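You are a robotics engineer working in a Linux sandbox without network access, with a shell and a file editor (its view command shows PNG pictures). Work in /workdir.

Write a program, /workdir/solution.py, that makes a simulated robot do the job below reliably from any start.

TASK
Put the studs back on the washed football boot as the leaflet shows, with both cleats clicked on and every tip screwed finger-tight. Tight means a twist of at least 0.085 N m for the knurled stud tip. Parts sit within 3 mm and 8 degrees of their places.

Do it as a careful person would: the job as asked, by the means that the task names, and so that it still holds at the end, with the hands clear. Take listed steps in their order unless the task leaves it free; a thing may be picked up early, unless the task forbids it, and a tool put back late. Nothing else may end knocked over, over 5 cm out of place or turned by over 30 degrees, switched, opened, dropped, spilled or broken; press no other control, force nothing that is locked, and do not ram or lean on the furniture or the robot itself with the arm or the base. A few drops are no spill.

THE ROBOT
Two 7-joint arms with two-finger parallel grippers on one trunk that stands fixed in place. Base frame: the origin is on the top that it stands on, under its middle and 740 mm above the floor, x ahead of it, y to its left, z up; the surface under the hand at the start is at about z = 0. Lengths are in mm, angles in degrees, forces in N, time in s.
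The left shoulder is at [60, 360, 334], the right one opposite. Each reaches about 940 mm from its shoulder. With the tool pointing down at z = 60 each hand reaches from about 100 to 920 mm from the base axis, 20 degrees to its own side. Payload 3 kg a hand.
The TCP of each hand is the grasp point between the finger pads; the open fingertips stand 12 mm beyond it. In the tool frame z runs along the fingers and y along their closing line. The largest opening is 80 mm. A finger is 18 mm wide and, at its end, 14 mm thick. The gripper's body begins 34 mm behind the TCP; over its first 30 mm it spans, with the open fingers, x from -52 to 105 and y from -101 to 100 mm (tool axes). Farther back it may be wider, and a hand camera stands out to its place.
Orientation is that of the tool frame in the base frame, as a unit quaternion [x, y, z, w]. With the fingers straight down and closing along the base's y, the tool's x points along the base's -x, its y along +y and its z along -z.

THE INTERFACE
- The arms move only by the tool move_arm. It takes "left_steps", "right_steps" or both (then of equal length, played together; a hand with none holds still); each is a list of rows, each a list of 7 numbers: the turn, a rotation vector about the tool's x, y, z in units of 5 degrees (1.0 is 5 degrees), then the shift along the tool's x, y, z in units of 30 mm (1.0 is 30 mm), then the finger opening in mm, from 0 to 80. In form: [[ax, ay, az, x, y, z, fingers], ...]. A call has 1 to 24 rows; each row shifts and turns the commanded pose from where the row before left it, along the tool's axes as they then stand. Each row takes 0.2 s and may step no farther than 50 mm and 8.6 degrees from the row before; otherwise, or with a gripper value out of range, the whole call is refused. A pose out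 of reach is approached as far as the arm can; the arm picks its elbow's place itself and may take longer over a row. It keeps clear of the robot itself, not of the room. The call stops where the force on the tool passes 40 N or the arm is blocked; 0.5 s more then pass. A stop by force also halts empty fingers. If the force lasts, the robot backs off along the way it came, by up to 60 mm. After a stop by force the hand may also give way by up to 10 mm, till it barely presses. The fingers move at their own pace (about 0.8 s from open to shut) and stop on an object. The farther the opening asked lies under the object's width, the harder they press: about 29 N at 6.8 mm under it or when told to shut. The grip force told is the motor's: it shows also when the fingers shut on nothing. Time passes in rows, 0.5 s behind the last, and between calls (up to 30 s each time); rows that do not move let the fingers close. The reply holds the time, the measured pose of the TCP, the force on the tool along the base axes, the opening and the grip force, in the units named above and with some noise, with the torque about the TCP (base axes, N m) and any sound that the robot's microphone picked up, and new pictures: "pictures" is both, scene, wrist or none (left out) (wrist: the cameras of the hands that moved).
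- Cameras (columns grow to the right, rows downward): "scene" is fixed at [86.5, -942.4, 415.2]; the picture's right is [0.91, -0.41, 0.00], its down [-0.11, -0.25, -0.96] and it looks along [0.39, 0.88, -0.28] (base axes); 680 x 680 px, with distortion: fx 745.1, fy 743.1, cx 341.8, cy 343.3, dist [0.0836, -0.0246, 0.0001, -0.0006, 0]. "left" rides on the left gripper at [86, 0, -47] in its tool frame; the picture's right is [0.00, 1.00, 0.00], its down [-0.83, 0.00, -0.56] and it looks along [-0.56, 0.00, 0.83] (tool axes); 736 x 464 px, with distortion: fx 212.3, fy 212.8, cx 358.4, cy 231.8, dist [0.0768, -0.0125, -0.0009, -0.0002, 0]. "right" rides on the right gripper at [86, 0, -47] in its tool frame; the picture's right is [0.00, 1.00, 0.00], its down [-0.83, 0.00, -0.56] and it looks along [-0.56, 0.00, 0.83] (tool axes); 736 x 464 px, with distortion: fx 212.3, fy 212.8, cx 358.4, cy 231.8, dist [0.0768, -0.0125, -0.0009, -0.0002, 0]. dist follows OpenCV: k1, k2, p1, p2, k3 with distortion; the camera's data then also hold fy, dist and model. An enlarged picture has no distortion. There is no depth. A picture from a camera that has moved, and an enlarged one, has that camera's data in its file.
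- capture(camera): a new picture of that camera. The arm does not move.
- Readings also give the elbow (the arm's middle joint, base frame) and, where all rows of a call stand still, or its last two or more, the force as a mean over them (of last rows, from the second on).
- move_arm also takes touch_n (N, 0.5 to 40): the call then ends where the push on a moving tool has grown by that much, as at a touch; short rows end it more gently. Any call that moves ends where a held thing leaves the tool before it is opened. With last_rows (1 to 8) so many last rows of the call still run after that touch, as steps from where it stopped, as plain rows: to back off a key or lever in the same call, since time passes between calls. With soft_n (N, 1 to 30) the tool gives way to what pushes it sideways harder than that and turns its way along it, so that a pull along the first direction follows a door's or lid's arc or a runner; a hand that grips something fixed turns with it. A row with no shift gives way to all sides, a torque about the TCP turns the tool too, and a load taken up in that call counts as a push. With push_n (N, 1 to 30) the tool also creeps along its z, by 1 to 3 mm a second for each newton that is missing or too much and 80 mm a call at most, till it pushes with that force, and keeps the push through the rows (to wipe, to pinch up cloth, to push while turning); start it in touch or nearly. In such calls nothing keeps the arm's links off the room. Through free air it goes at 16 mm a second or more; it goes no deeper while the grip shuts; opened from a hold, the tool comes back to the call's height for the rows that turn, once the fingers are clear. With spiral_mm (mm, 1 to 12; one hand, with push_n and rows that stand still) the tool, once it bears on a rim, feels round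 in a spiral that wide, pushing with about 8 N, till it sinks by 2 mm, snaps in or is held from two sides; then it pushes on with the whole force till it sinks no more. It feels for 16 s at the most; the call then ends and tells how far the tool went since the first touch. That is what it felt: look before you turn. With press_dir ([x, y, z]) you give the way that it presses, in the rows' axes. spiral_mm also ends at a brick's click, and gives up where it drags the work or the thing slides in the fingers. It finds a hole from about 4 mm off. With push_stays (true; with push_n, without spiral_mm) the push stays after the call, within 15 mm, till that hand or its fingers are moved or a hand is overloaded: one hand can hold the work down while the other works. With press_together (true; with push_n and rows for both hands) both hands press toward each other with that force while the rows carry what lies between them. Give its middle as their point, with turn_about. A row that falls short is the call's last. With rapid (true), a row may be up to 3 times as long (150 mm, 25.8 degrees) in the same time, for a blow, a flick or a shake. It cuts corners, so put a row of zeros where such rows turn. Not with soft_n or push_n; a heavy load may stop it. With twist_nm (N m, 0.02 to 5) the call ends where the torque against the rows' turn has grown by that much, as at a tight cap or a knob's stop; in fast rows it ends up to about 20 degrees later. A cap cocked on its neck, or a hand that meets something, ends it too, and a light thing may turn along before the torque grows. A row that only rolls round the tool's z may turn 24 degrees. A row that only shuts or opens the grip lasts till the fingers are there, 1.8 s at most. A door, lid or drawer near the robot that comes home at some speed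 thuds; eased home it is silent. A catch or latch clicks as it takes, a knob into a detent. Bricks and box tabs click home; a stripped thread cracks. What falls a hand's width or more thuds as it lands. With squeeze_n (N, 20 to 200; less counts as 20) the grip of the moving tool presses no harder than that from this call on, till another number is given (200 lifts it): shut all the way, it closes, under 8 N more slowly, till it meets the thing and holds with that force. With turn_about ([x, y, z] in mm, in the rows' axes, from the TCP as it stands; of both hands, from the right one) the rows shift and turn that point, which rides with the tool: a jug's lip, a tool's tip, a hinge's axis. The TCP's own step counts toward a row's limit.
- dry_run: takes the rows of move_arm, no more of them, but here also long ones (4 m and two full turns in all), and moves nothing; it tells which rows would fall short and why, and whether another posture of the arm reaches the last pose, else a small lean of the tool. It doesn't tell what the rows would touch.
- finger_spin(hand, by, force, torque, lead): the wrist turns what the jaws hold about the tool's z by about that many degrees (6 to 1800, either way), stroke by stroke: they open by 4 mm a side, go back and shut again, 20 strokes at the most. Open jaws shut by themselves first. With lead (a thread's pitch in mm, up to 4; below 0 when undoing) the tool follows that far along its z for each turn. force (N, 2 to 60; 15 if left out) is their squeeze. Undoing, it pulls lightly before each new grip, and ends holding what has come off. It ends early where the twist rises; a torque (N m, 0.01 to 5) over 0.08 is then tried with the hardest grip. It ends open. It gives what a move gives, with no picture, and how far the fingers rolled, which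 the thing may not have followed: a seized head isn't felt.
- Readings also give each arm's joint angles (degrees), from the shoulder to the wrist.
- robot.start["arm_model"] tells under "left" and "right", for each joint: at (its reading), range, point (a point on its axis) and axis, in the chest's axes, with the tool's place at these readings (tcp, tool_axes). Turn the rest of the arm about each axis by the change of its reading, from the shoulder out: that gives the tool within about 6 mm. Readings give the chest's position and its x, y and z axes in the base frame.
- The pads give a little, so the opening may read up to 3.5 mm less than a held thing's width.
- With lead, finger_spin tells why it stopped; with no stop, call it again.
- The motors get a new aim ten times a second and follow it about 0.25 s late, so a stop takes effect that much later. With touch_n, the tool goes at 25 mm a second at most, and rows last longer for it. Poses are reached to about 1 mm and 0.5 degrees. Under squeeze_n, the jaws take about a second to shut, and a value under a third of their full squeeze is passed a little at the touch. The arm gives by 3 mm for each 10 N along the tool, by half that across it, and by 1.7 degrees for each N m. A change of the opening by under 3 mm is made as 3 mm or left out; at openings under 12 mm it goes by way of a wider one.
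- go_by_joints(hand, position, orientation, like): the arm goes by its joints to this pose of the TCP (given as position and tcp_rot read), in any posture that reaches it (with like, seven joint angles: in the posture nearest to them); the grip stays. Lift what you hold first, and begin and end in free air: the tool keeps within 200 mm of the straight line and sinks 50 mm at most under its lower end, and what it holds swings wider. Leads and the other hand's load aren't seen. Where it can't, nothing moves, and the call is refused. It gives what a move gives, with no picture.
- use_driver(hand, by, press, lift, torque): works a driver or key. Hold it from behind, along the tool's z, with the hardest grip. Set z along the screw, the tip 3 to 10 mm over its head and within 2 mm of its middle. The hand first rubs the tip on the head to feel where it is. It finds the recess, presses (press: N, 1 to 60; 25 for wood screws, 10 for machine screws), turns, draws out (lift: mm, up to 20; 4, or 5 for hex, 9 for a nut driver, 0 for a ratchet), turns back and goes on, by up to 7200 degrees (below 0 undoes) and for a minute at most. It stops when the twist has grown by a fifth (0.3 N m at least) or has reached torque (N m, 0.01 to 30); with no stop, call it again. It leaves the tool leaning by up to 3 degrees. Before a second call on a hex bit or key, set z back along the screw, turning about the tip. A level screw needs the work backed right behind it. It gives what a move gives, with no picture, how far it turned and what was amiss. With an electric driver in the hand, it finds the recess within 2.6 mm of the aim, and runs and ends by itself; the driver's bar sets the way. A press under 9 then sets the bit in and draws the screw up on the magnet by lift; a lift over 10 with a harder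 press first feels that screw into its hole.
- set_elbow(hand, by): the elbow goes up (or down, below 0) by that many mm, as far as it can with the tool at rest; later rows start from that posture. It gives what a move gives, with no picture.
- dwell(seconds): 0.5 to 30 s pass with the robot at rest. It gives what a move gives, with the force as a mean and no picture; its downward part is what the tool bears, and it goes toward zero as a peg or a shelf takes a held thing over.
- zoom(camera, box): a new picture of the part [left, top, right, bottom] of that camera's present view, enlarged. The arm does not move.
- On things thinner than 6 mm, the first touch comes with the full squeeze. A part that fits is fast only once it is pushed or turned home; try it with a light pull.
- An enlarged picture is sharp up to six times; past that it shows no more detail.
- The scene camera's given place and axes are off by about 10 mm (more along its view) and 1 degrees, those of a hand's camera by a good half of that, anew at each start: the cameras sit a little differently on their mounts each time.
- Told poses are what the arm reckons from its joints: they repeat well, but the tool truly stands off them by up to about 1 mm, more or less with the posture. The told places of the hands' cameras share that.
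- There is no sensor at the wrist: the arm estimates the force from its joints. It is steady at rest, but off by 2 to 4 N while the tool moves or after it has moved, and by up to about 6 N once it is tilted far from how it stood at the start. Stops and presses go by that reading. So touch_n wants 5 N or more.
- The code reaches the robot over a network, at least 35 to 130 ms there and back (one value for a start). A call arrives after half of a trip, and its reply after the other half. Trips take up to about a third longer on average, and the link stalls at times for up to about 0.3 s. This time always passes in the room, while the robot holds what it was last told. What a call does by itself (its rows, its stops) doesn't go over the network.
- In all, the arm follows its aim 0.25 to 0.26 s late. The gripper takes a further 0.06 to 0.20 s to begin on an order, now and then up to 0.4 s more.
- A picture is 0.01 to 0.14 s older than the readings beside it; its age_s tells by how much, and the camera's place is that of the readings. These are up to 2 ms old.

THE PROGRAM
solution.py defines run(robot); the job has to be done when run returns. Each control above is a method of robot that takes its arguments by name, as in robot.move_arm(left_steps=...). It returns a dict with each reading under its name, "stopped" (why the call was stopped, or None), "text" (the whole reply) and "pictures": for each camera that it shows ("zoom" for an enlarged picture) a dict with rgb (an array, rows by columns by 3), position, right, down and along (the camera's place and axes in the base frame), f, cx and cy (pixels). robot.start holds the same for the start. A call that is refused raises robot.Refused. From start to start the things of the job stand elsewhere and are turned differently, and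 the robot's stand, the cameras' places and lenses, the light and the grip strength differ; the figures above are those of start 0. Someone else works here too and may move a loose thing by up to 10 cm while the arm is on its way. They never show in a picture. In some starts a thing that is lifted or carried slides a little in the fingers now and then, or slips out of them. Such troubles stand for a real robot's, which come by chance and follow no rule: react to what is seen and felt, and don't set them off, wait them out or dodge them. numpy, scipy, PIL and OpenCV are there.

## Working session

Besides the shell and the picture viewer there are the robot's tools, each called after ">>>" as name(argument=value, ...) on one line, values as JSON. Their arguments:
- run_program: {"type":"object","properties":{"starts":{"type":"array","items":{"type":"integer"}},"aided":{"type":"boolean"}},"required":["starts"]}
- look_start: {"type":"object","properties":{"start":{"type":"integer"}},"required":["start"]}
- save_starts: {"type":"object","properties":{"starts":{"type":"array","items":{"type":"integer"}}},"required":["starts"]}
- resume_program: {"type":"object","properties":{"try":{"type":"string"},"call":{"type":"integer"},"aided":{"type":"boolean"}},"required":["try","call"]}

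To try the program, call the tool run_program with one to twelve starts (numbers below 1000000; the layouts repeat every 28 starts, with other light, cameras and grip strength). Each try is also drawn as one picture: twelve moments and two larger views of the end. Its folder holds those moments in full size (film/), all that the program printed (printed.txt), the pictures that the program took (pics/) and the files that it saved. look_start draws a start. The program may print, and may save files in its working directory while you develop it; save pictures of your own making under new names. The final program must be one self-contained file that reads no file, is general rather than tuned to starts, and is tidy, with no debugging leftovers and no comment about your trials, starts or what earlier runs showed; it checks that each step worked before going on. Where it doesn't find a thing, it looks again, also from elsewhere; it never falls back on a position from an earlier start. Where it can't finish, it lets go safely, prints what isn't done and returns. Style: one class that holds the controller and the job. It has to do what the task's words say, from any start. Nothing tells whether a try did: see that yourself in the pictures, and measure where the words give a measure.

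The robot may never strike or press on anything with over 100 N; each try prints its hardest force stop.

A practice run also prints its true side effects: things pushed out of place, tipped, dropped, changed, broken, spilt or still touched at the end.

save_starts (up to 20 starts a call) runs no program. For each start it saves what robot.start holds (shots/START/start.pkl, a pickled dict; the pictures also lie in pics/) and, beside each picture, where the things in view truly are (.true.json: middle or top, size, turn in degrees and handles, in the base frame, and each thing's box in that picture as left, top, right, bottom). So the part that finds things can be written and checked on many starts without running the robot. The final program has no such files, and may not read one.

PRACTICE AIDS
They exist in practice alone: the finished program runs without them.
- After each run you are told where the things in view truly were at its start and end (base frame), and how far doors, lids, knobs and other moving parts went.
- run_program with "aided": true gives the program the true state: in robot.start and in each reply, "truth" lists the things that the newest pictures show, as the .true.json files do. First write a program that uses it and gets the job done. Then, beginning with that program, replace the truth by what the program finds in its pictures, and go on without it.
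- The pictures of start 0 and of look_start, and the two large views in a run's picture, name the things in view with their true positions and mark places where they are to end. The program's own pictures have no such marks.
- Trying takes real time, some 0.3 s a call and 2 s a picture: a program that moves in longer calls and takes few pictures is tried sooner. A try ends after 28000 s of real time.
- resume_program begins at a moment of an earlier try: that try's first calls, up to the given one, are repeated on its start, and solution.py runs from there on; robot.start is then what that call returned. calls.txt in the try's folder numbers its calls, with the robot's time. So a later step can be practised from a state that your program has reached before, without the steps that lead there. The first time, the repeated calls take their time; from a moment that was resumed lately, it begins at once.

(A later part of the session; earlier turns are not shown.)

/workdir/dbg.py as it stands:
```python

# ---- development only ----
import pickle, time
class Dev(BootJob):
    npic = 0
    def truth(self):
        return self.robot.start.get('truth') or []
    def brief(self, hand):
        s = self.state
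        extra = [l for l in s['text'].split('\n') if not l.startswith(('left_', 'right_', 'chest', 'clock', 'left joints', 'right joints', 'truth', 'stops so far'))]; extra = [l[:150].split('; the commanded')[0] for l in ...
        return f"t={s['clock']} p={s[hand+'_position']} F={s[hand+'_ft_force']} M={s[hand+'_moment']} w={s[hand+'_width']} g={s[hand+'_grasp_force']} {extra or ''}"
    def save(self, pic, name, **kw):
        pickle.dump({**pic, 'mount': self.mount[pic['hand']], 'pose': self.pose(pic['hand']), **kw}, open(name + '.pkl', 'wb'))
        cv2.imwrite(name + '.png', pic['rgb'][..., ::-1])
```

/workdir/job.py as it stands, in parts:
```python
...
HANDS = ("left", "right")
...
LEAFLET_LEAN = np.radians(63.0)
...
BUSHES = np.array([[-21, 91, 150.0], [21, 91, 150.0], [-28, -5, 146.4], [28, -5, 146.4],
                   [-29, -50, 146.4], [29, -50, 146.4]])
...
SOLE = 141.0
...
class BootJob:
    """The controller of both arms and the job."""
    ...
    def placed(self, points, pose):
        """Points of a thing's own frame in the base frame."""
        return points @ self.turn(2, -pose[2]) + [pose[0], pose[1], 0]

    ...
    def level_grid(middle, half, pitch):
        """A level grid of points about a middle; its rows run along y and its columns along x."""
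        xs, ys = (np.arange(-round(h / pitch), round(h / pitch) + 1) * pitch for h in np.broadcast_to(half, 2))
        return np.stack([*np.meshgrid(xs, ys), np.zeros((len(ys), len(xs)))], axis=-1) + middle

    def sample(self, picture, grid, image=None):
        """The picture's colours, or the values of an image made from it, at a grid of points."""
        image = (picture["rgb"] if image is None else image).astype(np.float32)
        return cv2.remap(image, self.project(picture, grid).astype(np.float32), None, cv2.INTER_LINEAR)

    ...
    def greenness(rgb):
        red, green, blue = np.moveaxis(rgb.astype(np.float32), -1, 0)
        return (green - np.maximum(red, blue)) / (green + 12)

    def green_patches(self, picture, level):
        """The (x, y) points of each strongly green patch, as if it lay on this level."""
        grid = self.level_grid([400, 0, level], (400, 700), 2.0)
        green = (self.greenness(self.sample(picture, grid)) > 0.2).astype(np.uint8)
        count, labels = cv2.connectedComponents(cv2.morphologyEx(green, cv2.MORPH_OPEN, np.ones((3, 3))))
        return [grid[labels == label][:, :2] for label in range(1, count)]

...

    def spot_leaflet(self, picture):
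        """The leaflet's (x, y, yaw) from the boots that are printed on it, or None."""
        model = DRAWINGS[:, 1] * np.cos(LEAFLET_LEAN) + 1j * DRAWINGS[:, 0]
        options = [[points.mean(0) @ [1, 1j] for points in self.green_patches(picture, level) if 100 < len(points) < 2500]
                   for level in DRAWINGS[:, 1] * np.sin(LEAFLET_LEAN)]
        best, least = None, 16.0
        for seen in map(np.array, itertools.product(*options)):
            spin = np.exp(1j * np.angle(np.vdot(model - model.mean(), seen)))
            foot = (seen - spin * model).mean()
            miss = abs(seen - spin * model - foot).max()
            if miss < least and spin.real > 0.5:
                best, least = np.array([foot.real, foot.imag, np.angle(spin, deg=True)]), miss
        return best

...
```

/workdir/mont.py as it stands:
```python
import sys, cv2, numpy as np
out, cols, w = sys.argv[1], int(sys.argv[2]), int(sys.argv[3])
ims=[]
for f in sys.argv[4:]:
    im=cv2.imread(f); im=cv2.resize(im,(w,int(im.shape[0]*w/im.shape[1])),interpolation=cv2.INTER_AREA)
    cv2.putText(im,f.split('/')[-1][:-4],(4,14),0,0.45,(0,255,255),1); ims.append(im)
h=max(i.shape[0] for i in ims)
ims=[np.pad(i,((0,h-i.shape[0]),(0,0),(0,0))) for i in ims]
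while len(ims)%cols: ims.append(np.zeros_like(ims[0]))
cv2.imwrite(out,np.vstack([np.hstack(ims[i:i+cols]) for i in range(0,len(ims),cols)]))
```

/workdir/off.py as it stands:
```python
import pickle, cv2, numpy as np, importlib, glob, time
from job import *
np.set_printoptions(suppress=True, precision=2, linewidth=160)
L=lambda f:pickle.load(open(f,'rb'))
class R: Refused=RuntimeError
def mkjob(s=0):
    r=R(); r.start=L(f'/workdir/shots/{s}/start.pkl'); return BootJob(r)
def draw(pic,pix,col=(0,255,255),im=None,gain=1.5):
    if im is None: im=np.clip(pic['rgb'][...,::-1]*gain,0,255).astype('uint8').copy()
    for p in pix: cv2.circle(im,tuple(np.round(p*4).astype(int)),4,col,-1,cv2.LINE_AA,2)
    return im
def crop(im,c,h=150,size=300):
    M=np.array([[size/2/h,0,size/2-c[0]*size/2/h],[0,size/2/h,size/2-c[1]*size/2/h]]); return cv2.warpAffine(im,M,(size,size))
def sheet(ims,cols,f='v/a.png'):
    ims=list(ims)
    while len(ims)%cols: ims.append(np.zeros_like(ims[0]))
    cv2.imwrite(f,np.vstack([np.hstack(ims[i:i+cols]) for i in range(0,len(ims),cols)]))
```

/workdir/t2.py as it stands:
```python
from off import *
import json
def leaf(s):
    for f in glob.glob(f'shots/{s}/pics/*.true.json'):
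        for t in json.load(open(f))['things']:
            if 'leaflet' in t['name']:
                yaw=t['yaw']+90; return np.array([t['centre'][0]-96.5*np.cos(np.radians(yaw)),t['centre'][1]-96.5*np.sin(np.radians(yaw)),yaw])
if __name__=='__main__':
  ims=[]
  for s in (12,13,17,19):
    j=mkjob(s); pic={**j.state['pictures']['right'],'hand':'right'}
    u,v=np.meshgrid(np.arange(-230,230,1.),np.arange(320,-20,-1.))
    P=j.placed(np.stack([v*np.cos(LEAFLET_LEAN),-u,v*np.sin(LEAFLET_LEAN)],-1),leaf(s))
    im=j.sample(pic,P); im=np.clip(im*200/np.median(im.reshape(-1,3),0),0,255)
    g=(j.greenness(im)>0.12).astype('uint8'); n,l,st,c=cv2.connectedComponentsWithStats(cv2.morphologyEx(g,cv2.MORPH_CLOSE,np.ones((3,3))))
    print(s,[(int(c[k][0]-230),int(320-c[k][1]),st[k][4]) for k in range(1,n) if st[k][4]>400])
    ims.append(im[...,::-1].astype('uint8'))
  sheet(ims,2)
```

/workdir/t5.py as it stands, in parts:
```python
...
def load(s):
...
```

>>> run_program(starts=[8,11,16,20,24,26], aided=true)

```text
start 8: the program ran to its end; ended at 188 s after 143 calls; force stops 0; side effects: none; picture: runs/022_start8/film.png
truly, at the start (base frame, mm): orange stud collar middle [389.0, 305.0, 21.0], turned -89.0 degrees; orange stud collar middle [390.0, 255.0, 21.0], turned -89.0 degrees; white stud collar middle [390.0, 205.0, 20.0], turned -89.0 degrees; white stud collar middle [391.0, 155.0, 20.0], turned -89.0 degrees; white stud collar middle [439.0, 305.0, 20.0], turned -89.0 degrees; white stud collar middle [440.0, 255.0, 20.0], turned -89.0 degrees; blue cleat middle [473.0, 186.0, 7.0], turned 103.0 degrees; blue cleat middle [314.0, 150.0, 7.0], turned 174.0 degrees; knurled stud tip middle [382.0, -354.0, 8.0], turned -169.0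 degrees; knurled stud tip middle [216.0, 20.0, 8.0], turned -157.0 degrees; knurled stud tip middle [421.0, -144.0, 8.0], turned -58.0 degrees; knurled stud tip middle [189.0, -134.0, 7.0], turned -83.0 degrees; knurled stud tip middle [418.0, -189.0, 8.0], turned -148.0 degrees; knurled stud tip middle [392.0, -82.0, 8.0], turned 123.0 degrees; boot leaflet middle [637.0, -238.0, 133.0], turned -90.0 degrees; football boot middle [290.0, 0.0, 96.0], turned -90.0 degrees
truly, at the end (base frame, mm): orange stud collar middle [389.0, 305.0, 21.0], turned -89.0 degrees; orange stud collar middle [390.0, 255.0, 21.0], turned -89.0 degrees; white stud collar middle [390.0, 205.0, 20.0], turned -89.0 degrees; white stud collar middle [391.0, 155.0, 20.0], turned -89.0 degrees; white stud collar middle [439.0, 305.0, 20.0], turned -89.0 degrees; white stud collar middle [440.0, 255.0, 20.0], turned -89.0 degrees; blue cleat middle [473.0, 186.0, 7.0], turned 103.0 degrees; blue cleat middle [314.0, 150.0, 7.0], turned 174.0 degrees; knurled stud tip middle [382.0, -354.0, 8.0], turned -169.0 degrees; knurled stud tip middle [216.0, 20.0, 8.0], turned -157.0 degrees; knurled stud tip middle [421.0, -144.0, 8.0], turned -58.0 degrees; knurled stud tip middle [189.0, -134.0, 7.0], turned -83.0 degrees; knurled stud tip middle [418.0, -189.0, 8.0], turned -148.0 degrees; knurled stud tip middle [392.0, -82.0, 8.0], turned 123.0 degrees; peg board middle [415.0, 230.0, 10.0], turned -89.0 degrees; football boot middle [290.0, 0.0, 96.0], turned -90.0 degrees
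{'right': array([289.1,   0.1,  -0.6,  -0.2]), 'left': array([290. ,   0.5,  -0.1,  -0.2])} [ 536.2 -235.8    2. ] 45
{'peg board': array([416. , 228.5,  90.4]), 'block': array([ 275.3, -206. ,   58.5])} 16 79
11 129

start 11: the program ran to its end; ended at 171 s after 130 calls; force stops 0; side effects: none; picture: runs/022_start11/film.png
truly, at the start (base frame, mm): orange stud collar middle [230.0, 299.0, 21.0], turned -78.0 degrees; orange stud collar middle [241.0, 250.0, 21.0], turned -78.0 degrees; white stud collar middle [251.0, 201.0, 20.0], turned -78.0 degrees; white stud collar middle [262.0, 152.0, 20.0], turned -78.0 degrees; white stud collar middle [279.0, 310.0, 20.0], turned -78.0 degrees; white stud collar middle [289.0, 261.0, 20.0], turned -78.0 degrees; blue cleat middle [208.0, 7.0, 7.0], turned 59.0 degrees; blue cleat middle [381.0, 240.0, 7.0], turned 0.0 degrees; knurled stud tip middle [250.0, -165.0, 7.0], turned -168.0 degrees; knurled stud tip middle [225.0, -136.0, 8.0], turned -6.0 degrees; knurled stud tip middle [255.0, -385.0, 8.0], turned 110.0 degrees; knurled stud tip middle [327.0, -396.0, 8.0], turned -86.0 degrees; knurled stud tip middle [270.0, -438.0, 8.0], turned 73.0 degrees; knurled stud tip middle [400.0, -257.0, 8.0], turned 111.0 degrees; boot leaflet middle [542.0, -401.0, 133.0], turned -96.0 degrees; football boot middle [290.0, -50.0, 96.0], turned -90.0 degrees
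truly, at the end (base frame, mm): orange stud collar middle [230.0, 299.0, 21.0], turned -78.0 degrees; orange stud collar middle [241.0, 250.0, 21.0], turned -78.0 degrees; white stud collar middle [251.0, 201.0, 20.0], turned -78.0 degrees; white stud collar middle [262.0, 152.0, 20.0], turned -78.0 degrees; white stud collar middle [279.0, 310.0, 20.0], turned -78.0 degrees; white stud collar middle [289.0, 261.0, 20.0], turned -78.0 degrees; blue cleat middle [208.0, 7.0, 7.0], turned 59.0 degrees; blue cleat middle [381.0, 240.0, 7.0], turned 0.0 degrees; knurled stud tip middle [250.0, -165.0, 7.0], turned -168.0 degrees; knurled stud tip middle [225.0, -136.0, 8.0], turned -6.0 degrees; knurled stud tip middle [255.0, -385.0, 8.0], turned 110.0 degrees; knurled stud tip middle [327.0, -396.0, 8.0], turned -86.0 degrees; knurled stud tip middle [270.0, -438.0, 8.0], turned 73.0 degrees; knurled stud tip middle [400.0, -257.0, 8.0], turned 111.0 degrees; peg board middle [270.0, 231.0, 10.0], turned -78.0 degrees; football boot middle [290.0, -50.0, 96.0], turned -90.0 degrees
{'right': array([289.9, -49.5,  -0.1,  -0.1]), 'left': array([289.9, -48.5,   0.1,   0.6])} [ 443.6 -388.2   -4. ] 36
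{'peg board': array([270.6, 231.4, 102.3]), 'block': array([ 319.9, -299.5,   90. ])} 16 63
9 121

start 16: the program ran to its end; ended at 183 s after 138 calls; force stops 0; side effects: none; picture: runs/022_start16/film.png
truly, at the start (base frame, mm): orange stud collar middle [419.0, 330.0, 21.0], turned -98.0 degrees; orange stud collar middle [412.0, 280.0, 21.0], turned -98.0 degrees; white stud collar middle [405.0, 231.0, 20.0], turned -98.0 degrees; white stud collar middle [398.0, 181.0, 20.0], turned -98.0 degrees; white stud collar middle [468.0, 323.0, 20.0], turned -98.0 degrees; white stud collar middle [461.0, 273.0, 20.0], turned -98.0 degrees; blue cleat middle [216.0, 110.0, 7.0], turned 79.0 degrees; blue cleat middle [219.0, 156.0, 7.0], turned 37.0 degrees; knurled stud tip middle [346.0, -112.0, 8.0], turned -158.0 degrees; knurled stud tip middle [237.0, -245.0, 8.0], turned -72.0 degrees; knurled stud tip middle [398.0, -186.0, 8.0], turned -5.0 degrees; knurled stud tip middle [379.0, -264.0, 8.0], turned -90.0 degrees; knurled stud tip middle [237.0, -277.0, 8.0], turned 1.0 degrees; knurled stud tip middle [396.0, -155.0, 8.0], turned 36.0 degrees; boot leaflet middle [624.0, -182.0, 133.0], turned -86.0 degrees; football boot middle [290.0, 50.0, 96.0], turned -90.0 degrees
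truly, at the end (base frame, mm): 
{'right': array([289.4,  50.3,  -0.3,   0.2]), 'left': array([290.9,  51.4,   0.1,   0.2])} [ 523.7 -199.8    8. ] 35
{'peg board': array([434.2, 251. ,  82.1]), 'block': array([ 319.4, -200.6,   90. ])} 16 73
11 125

start 20: the program ran to its end; ended at 182 s after 141 calls; force stops 0; side effects: none; picture: runs/022_start20/film.png
truly, at the start (base frame, mm): orange stud collar middle [235.0, 318.0, 21.0], turned -92.0 degrees; orange stud collar middle [233.0, 269.0, 21.0], turned -92.0 degrees; blue cleat middle [418.0, 4.0, 7.0], turned 131.0 degrees; knurled stud tip middle [411.0, -225.0, 7.0], turned 4.0 degrees; knurled stud tip middle [415.0, -177.0, 8.0], turned 159.0 degrees; knurled stud tip middle [423.0, 79.0, 8.0], turned 177.0 degrees; boot leaflet middle [637.0, -238.0, 133.0], turned -89.0 degrees; football boot middle [290.0, 0.0, 96.0], turned -90.0 degrees; drilled block middle [304.0, -209.0, 9.0], turned -80.0 degrees
truly, at the end (base frame, mm): orange stud collar middle [235.0, 318.0, 21.0], turned -92.0 degrees; orange stud collar middle [233.0, 269.0, 21.0], turned -92.0 degrees; white stud collar middle [231.0, 219.0, 20.0], turned -92.0 degrees; white stud collar middle [229.0, 169.0, 20.0], turned -92.0 degrees; white stud collar middle [285.0, 317.0, 20.0], turned -92.0 degrees; white stud collar middle [283.0, 267.0, 20.0], turned -92.0 degrees; blue cleat middle [418.0, 4.0, 7.0], turned 131.0 degrees; blue cleat middle [222.0, 369.0, 7.0], turned -62.0 degrees; knurled stud tip middle [196.0, -160.0, 8.0], turned 149.0 degrees; knurled stud tip middle [411.0, -225.0, 7.0], turned 4.0 degrees; knurled stud tip middle [415.0, -177.0, 8.0], turned 159.0 degrees; knurled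 stud tip middle [423.0, 79.0, 8.0], turned 177.0 degrees; knurled stud tip middle [330.0, -326.0, 9.0], turned -103.0 degrees; knurled stud tip middle [255.0, -364.0, 8.0], turned -145.0 degrees; peg board middle [257.0, 243.0, 10.0], turned -92.0 degrees; football boot middle [290.0, 0.0, 96.0], turned -90.0 degrees
{'right': array([290.3,   1.6,  -0.1,   0. ]), 'left': array([291.2,   0.6,  -0. ,   0.4])} [ 538.9 -242.3    3.6] 36
{'peg board': array([260.1, 242.5,  88. ]), 'block': array([ 305. , -208.7,   99.9])} 16 71
14 128

start 24: the program ran to its end; ended at 157 s after 124 calls; force stops 0; side effects: none; picture: runs/022_start24/film.png
truly, at the start (base frame, mm): orange stud collar middle [286.0, 274.0, 21.0], turned -96.0 degrees; orange stud collar middle [281.0, 224.0, 21.0], turned -96.0 degrees; white stud collar middle [275.0, 174.0, 20.0], turned -96.0 degrees; white stud collar middle [270.0, 125.0, 20.0], turned -96.0 degrees; white stud collar middle [336.0, 269.0, 20.0], turned -96.0 degrees; white stud collar middle [330.0, 219.0, 20.0], turned -96.0 degrees; blue cleat middle [215.0, 171.0, 7.0], turned 52.0 degrees; blue cleat middle [385.0, 229.0, 7.0], turned 98.0 degrees; knurled stud tip middle [384.0, 48.0, 7.0], turned -95.0 degrees; knurled stud tip middle [213.0, -256.0, 8.0], turned 28.0 degrees; knurled stud tip middle [351.0, -191.0, 8.0], turned 152.0 degrees; knurled stud tip middle [296.0, -198.0, 8.0], turned 144.0 degrees; knurled stud tip middle [424.0, -92.0, 8.0], turned 47.0 degrees; knurled stud tip middle [439.0, -54.0, 8.0], turned -87.0 degrees; boot leaflet middle [510.0, -399.0, 133.0], turned -83.0 degrees; peg board middle [303.0, 197.0, 10.0], turned -96.0 degrees
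truly, at the end (base frame, mm): orange stud collar middle [286.0, 274.0, 21.0], turned -96.0 degrees; orange stud collar middle [281.0, 224.0, 21.0], turned -96.0 degrees; white stud collar middle [275.0, 174.0, 20.0], turned -96.0 degrees; white stud collar middle [270.0, 125.0, 20.0], turned -96.0 degrees; white stud collar middle [336.0, 269.0, 20.0], turned -96.0 degrees; white stud collar middle [330.0, 219.0, 20.0], turned -96.0 degrees; blue cleat middle [215.0, 171.0, 7.0], turned 52.0 degrees; blue cleat middle [385.0, 229.0, 7.0], turned 98.0 degrees; knurled stud tip middle [384.0, 48.0, 7.0], turned -95.0 degrees; knurled stud tip middle [213.0, -256.0, 8.0], turned 28.0 degrees; knurled stud tip middle [351.0, -191.0, 8.0], turned 152.0 degrees; knurled stud tip middle [296.0, -198.0, 8.0], turned 144.0 degrees; knurled stud tip middle [424.0, -92.0, 8.0], turned 47.0 degrees; knurled stud tip middle [439.0, -54.0, 8.0], turned -87.0 degrees; peg board middle [303.0, 197.0, 10.0], turned -96.0 degrees; football boot middle [290.0, -50.0, 96.0], turned -90.0 degrees
{'right': array([290.6, -49.3,  -1. ,  -0. ]), 'left': array([289.9, -49.2,  -0.1,   0.2])} [ 412.7 -409.3    8.5] 36
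{'peg board': array([304.8, 196.3,  83.8]), 'block': array([ 320.9, -298.7,   90. ])} 16 64
11 111

start 26: the program crashed; ended at 28 s after 30 calls; force stops 0; side effects: none; picture: runs/022_start26/film.png
truly, at the start (base frame, mm): orange stud collar middle [313.0, 352.0, 21.0], turned -125.0 degrees; orange stud collar middle [285.0, 311.0, 21.0], turned -125.0 degrees; white stud collar middle [256.0, 270.0, 20.0], turned -125.0 degrees; white stud collar middle [228.0, 229.0, 20.0], turned -125.0 degrees; white stud collar middle [354.0, 323.0, 20.0], turned -125.0 degrees; white stud collar middle [326.0, 282.0, 20.0], turned -125.0 degrees; blue cleat middle [225.0, 188.0, 7.0], turned 46.0 degrees; blue cleat middle [127.0, 183.0, 7.0], turned 33.0 degrees; knurled stud tip middle [166.0, 190.0, 7.0], turned 167.0 degrees; knurled stud tip middle [249.0, -174.0, 8.0], turned 70.0 degrees; knurled stud tip middle [120.0, -240.0, 8.0], turned 96.0 degrees; knurled stud tip middle [134.0, -157.0, 8.0], turned 52.0 degrees; knurled stud tip middle [322.0, -66.0, 8.0], turned -115.0 degrees; knurled stud tip middle [226.0, -382.0, 8.0], turned -116.0 degrees; boot leaflet middle [511.0, -215.0, 133.0], turned -97.0 degrees; football boot middle [190.0, 0.0, 96.0], turned -90.0 degrees
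truly, at the end (base frame, mm): orange stud collar middle [313.0, 352.0, 21.0], turned -125.0 degrees; orange stud collar middle [285.0, 311.0, 21.0], turned -125.0 degrees; white stud collar middle [256.0, 270.0, 20.0], turned -125.0 degrees; white stud collar middle [228.0, 229.0, 20.0], turned -125.0 degrees; white stud collar middle [354.0, 323.0, 20.0], turned -125.0 degrees; white stud collar middle [326.0, 282.0, 20.0], turned -125.0 degrees; blue cleat middle [225.0, 188.0, 7.0], turned 46.0 degrees; blue cleat middle [127.0, 183.0, 7.0], turned 33.0 degrees; knurled stud tip middle [166.0, 190.0, 7.0], turned 167.0 degrees; knurled stud tip middle [249.0, -174.0, 8.0], turned 70.0 degrees; knurled stud tip middle [120.0, -240.0, 8.0], turned 96.0 degrees; knurled stud tip middle [134.0, -157.0, 8.0], turned 52.0 degrees; knurled stud tip middle [322.0, -66.0, 8.0], turned -115.0 degrees; knurled stud tip middle [226.0, -382.0, 8.0], turned -116.0 degrees; football boot middle [190.0, 0.0, 96.0], turned -90.0 degrees; peg board middle [291.0, 276.0, 10.0], turned -125.0 degrees
Traceback (most recent call last):
  File "solution.py", line 929, in run
    j.get_bearings(h); note(j.state)
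    ~~~~~~~~~~~~~~^^^
  File "solution.py", line 590, in get_bearings
    self.calibrate(hand)
    ~~~~~~~~~~~~~~^^^^^^
  File "solution.py", line 645, in calibrate
    raise Trouble(f"the {hand} camera does not make out the bushes")
<run_path>.Trouble: the right camera does not make out the bushes
```

```bash
cd /workdir
ls runs/022_start26/pics | grep png | tr '\n' ' '; python mont.py v/a.png 4 400 $(ls runs/022_start26/pics/*.png | tail -12)
```

```text
000_left.png 000_right.png 000_scene.png 004_right.png 008_zoom.png 009_zoom.png 012_zoom.png 013_zoom.png 017_zoom.png 018_zoom.png 023_zoom.png 024_zoom.png 027_zoom.png 028_zoom.png 033_zoom.png 034_zoom.png 
```

View /workdir/v/a.png

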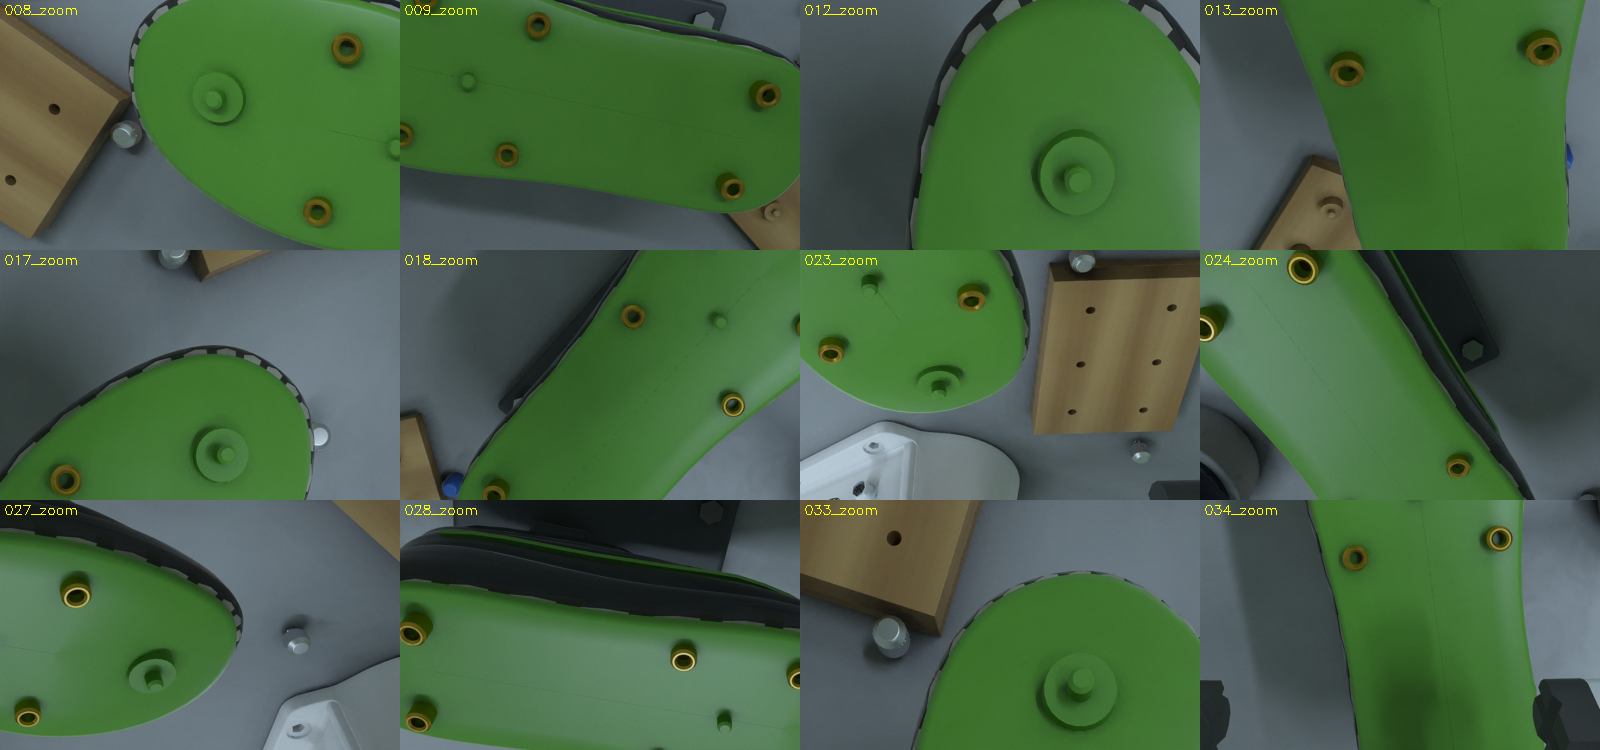

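```bash
cd /workdir && python - <<'E'
s=open('job.py').read()
old=s[s.index("    def green_patches(self"):s.index("    def spot_leaflet(self")]
new='''    def green_patches(self, picture, level, least):
        """The (x, y) points of each green patch, as if it lay on this level."""
        grid = self.level_grid([400, 0, level], (400, 700), 2.0)
        green = (self.greenness(self.sample(picture, grid)) > least).astype(np.uint8)
        count, labels = cv2.connectedComponents(cv2.morphologyEx(green, cv2.MORPH_OPEN, np.ones((3, 3))))
        return [grid[labels == label][:, :2] for label in range(1, count)]

    def spot_boot(self, picture):
        """The boot's (x, y, yaw) from the green patch of its sole and the brass on it, or None."""
        def brass(pose):
            windows = [self.sample(picture, self.level_grid(bush, 8, 1.0)) for bush in self.placed(BUSHES, pose)]
            return sum((window[..., 0] / (window[..., 1] + 1)).max() for window in windows)

        for points in self.green_patches(picture, SOLE, 0.12):
            (x, y), size, turned = cv2.minAreaRect(points.astype(np.float32))
            if 230 < max(size) < 280 and 75 < min(size) < 112 and 4 * len(points) > 0.6 * size[0] * size[1]:
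                yaw = (turned + 90 * (size[0] < size[1])) % 180 - 90
                return np.array(max((x, y, yaw), (x, y, yaw + 180), key=brass))
        return None

'''
s=s.replace(old,new).replace("self.green_patches(picture, level) if","self.green_patches(picture, level, 0.25) if")
open('job.py','w').write(s)
E
cat >> off.py <<'E'
import json, os
def loadpic(f,hand):
    d=json.load(open(f.replace('.png','.json'))); d={k:(np.array(v) if isinstance(v,list) else v) for k,v in d.items()}
    d['rgb']=cv2.imread(f)[...,::-1].astype('f4'); d['hand']=hand; return d
def load22(s,run='022'):
    d=L(f'/workdir/runs/{run}_start{s}/survey.pkl'); r=R(); r.start=d['start']; j=BootJob(r)
    for k in ('boot','leaflet','sole','mount','tint','boards'): setattr(j,k,d[k])
    for p in d['tiles']+[c[1] for c in d['close']]: p['rgb']=p['rgb'].astype('f4')
    return j,d
E
cat runs/022_start26/pics/004_right.json | tr -d ' \n' | cut -c1-500; echo; cat > t6.py <<'E'
from t2 import *
for s in (8,11,16,20,24):
    j,d=load22(s)
    for h in HANDS:
        f=[f for f in sorted(glob.glob(f'runs/022_start{s}/pics/*_{h}.png')) if '000' not in f][0]
        pic=loadpic(f,h); pic['rgb']/=j.tint[h]; pic.setdefault('f',pic.get('fx'))
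        u,v=np.meshgrid(np.arange(-230,230,1.),np.arange(-20,320,1.))
        P=j.placed(np.stack([v*np.cos(LEAFLET_LEAN),u,v*np.sin(LEAFLET_LEAN)],-1),leaf(s))
        g=(j.greenness(j.sample(pic,P))>0.25).astype('uint8'); n,l,st,c=cv2.connectedComponentsWithStats(cv2.morphologyEx(g,cv2.MORPH_OPEN,np.ones((5,5))))
        r=j.spot_leaflet(pic)
        print(s,h,[(int(c[k][0]-230),int(c[k][1]-20)) for k in range(1,n) if st[k][4]>900], None if r is None else (r-leaf(s)).round(1), j.spot_boot(pic)-j.boot if j.spot_boot(pic) is not None else None)
j=mkjob(26); pic=loadpic('runs/022_start26/pics/004_right.png','right'); pic['rgb']/=[.9,1.02,1.08]; pic.setdefault('f',pic.get('fx')); print(j.spot_boot(pic))
E
python t6.py
```

```text
{"position":[270.4,-58.0,477.8],"right":[-0.4201,0.9075,0.0047],"down":[0.8524,0.3929,0.3451],"along":[0.3113,0.149,-0.9386],"f":212.3,"cx":358.4,"cy":231.8,"fy":212.8,"dist":[0.0768,-0.0125,-0.0009,-0.0002,0],"model":"radial","age_s":0.055}

8 left [(-57, 73), (149, 197)] [-4.1  1.7  2. ] [-0.01  1.48  0.11]
8 right [(-159, 63)] None [ 1.88 -0.58 -3.83]
11 left [(-149, 68), (155, 198)] None [-0.86  3.49 -0.15]
11 right [(-152, 66), (151, 197)] [-1.7  7.9  1.5] [-0.86  2.49 -0.15]
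16 left [(-52, 76), (-150, 71)] [ -3.8 -11.7   4. ] [ 0.11 -0.35 -0.09]
16 right [(-157, 68), (150, 197)] [-1.3 -1.5  2.4] [-1.89 -2.35 -0.09]
20 left [(-146, 70), (-54, 76), (150, 198)] [-1.4 -2.6  2.6] [-0.18  1.39  0.05]
20 right [(-152, 68)] [ 0.8 13.5  1.4] [-1.18  1.39  0.05]
24 left [(-151, 67), (-52, 74), (158, 200)] [-1.5  1.4  1.4] [0.1  2.18 0.07]
24 right [(-160, 55), (150, 198)] [-6.1  8.3 -0.4] [-0.9   2.18  0.07]
[203.   1.   0.]
```

```bash
cd /workdir && wc -l job.py dbg.py pre0.py off.py && ls runs | tail -30
```

```text
  909 job.py
   14 dbg.py
   53 pre0.py
   26 off.py
 1002 total
002_start1
004_start0
005_start0
006_start0
007_start0
008_start0
009_start0
010_start0
011_start0
012_start0
013_start0
014_start0
015_start0
016_start0
017_start0
018_start0
019_start0
020_start0
021_start0
021_start10
021_start26
021_start6
022_start11
022_start16
022_start20
022_start24
022_start26
022_start8
```

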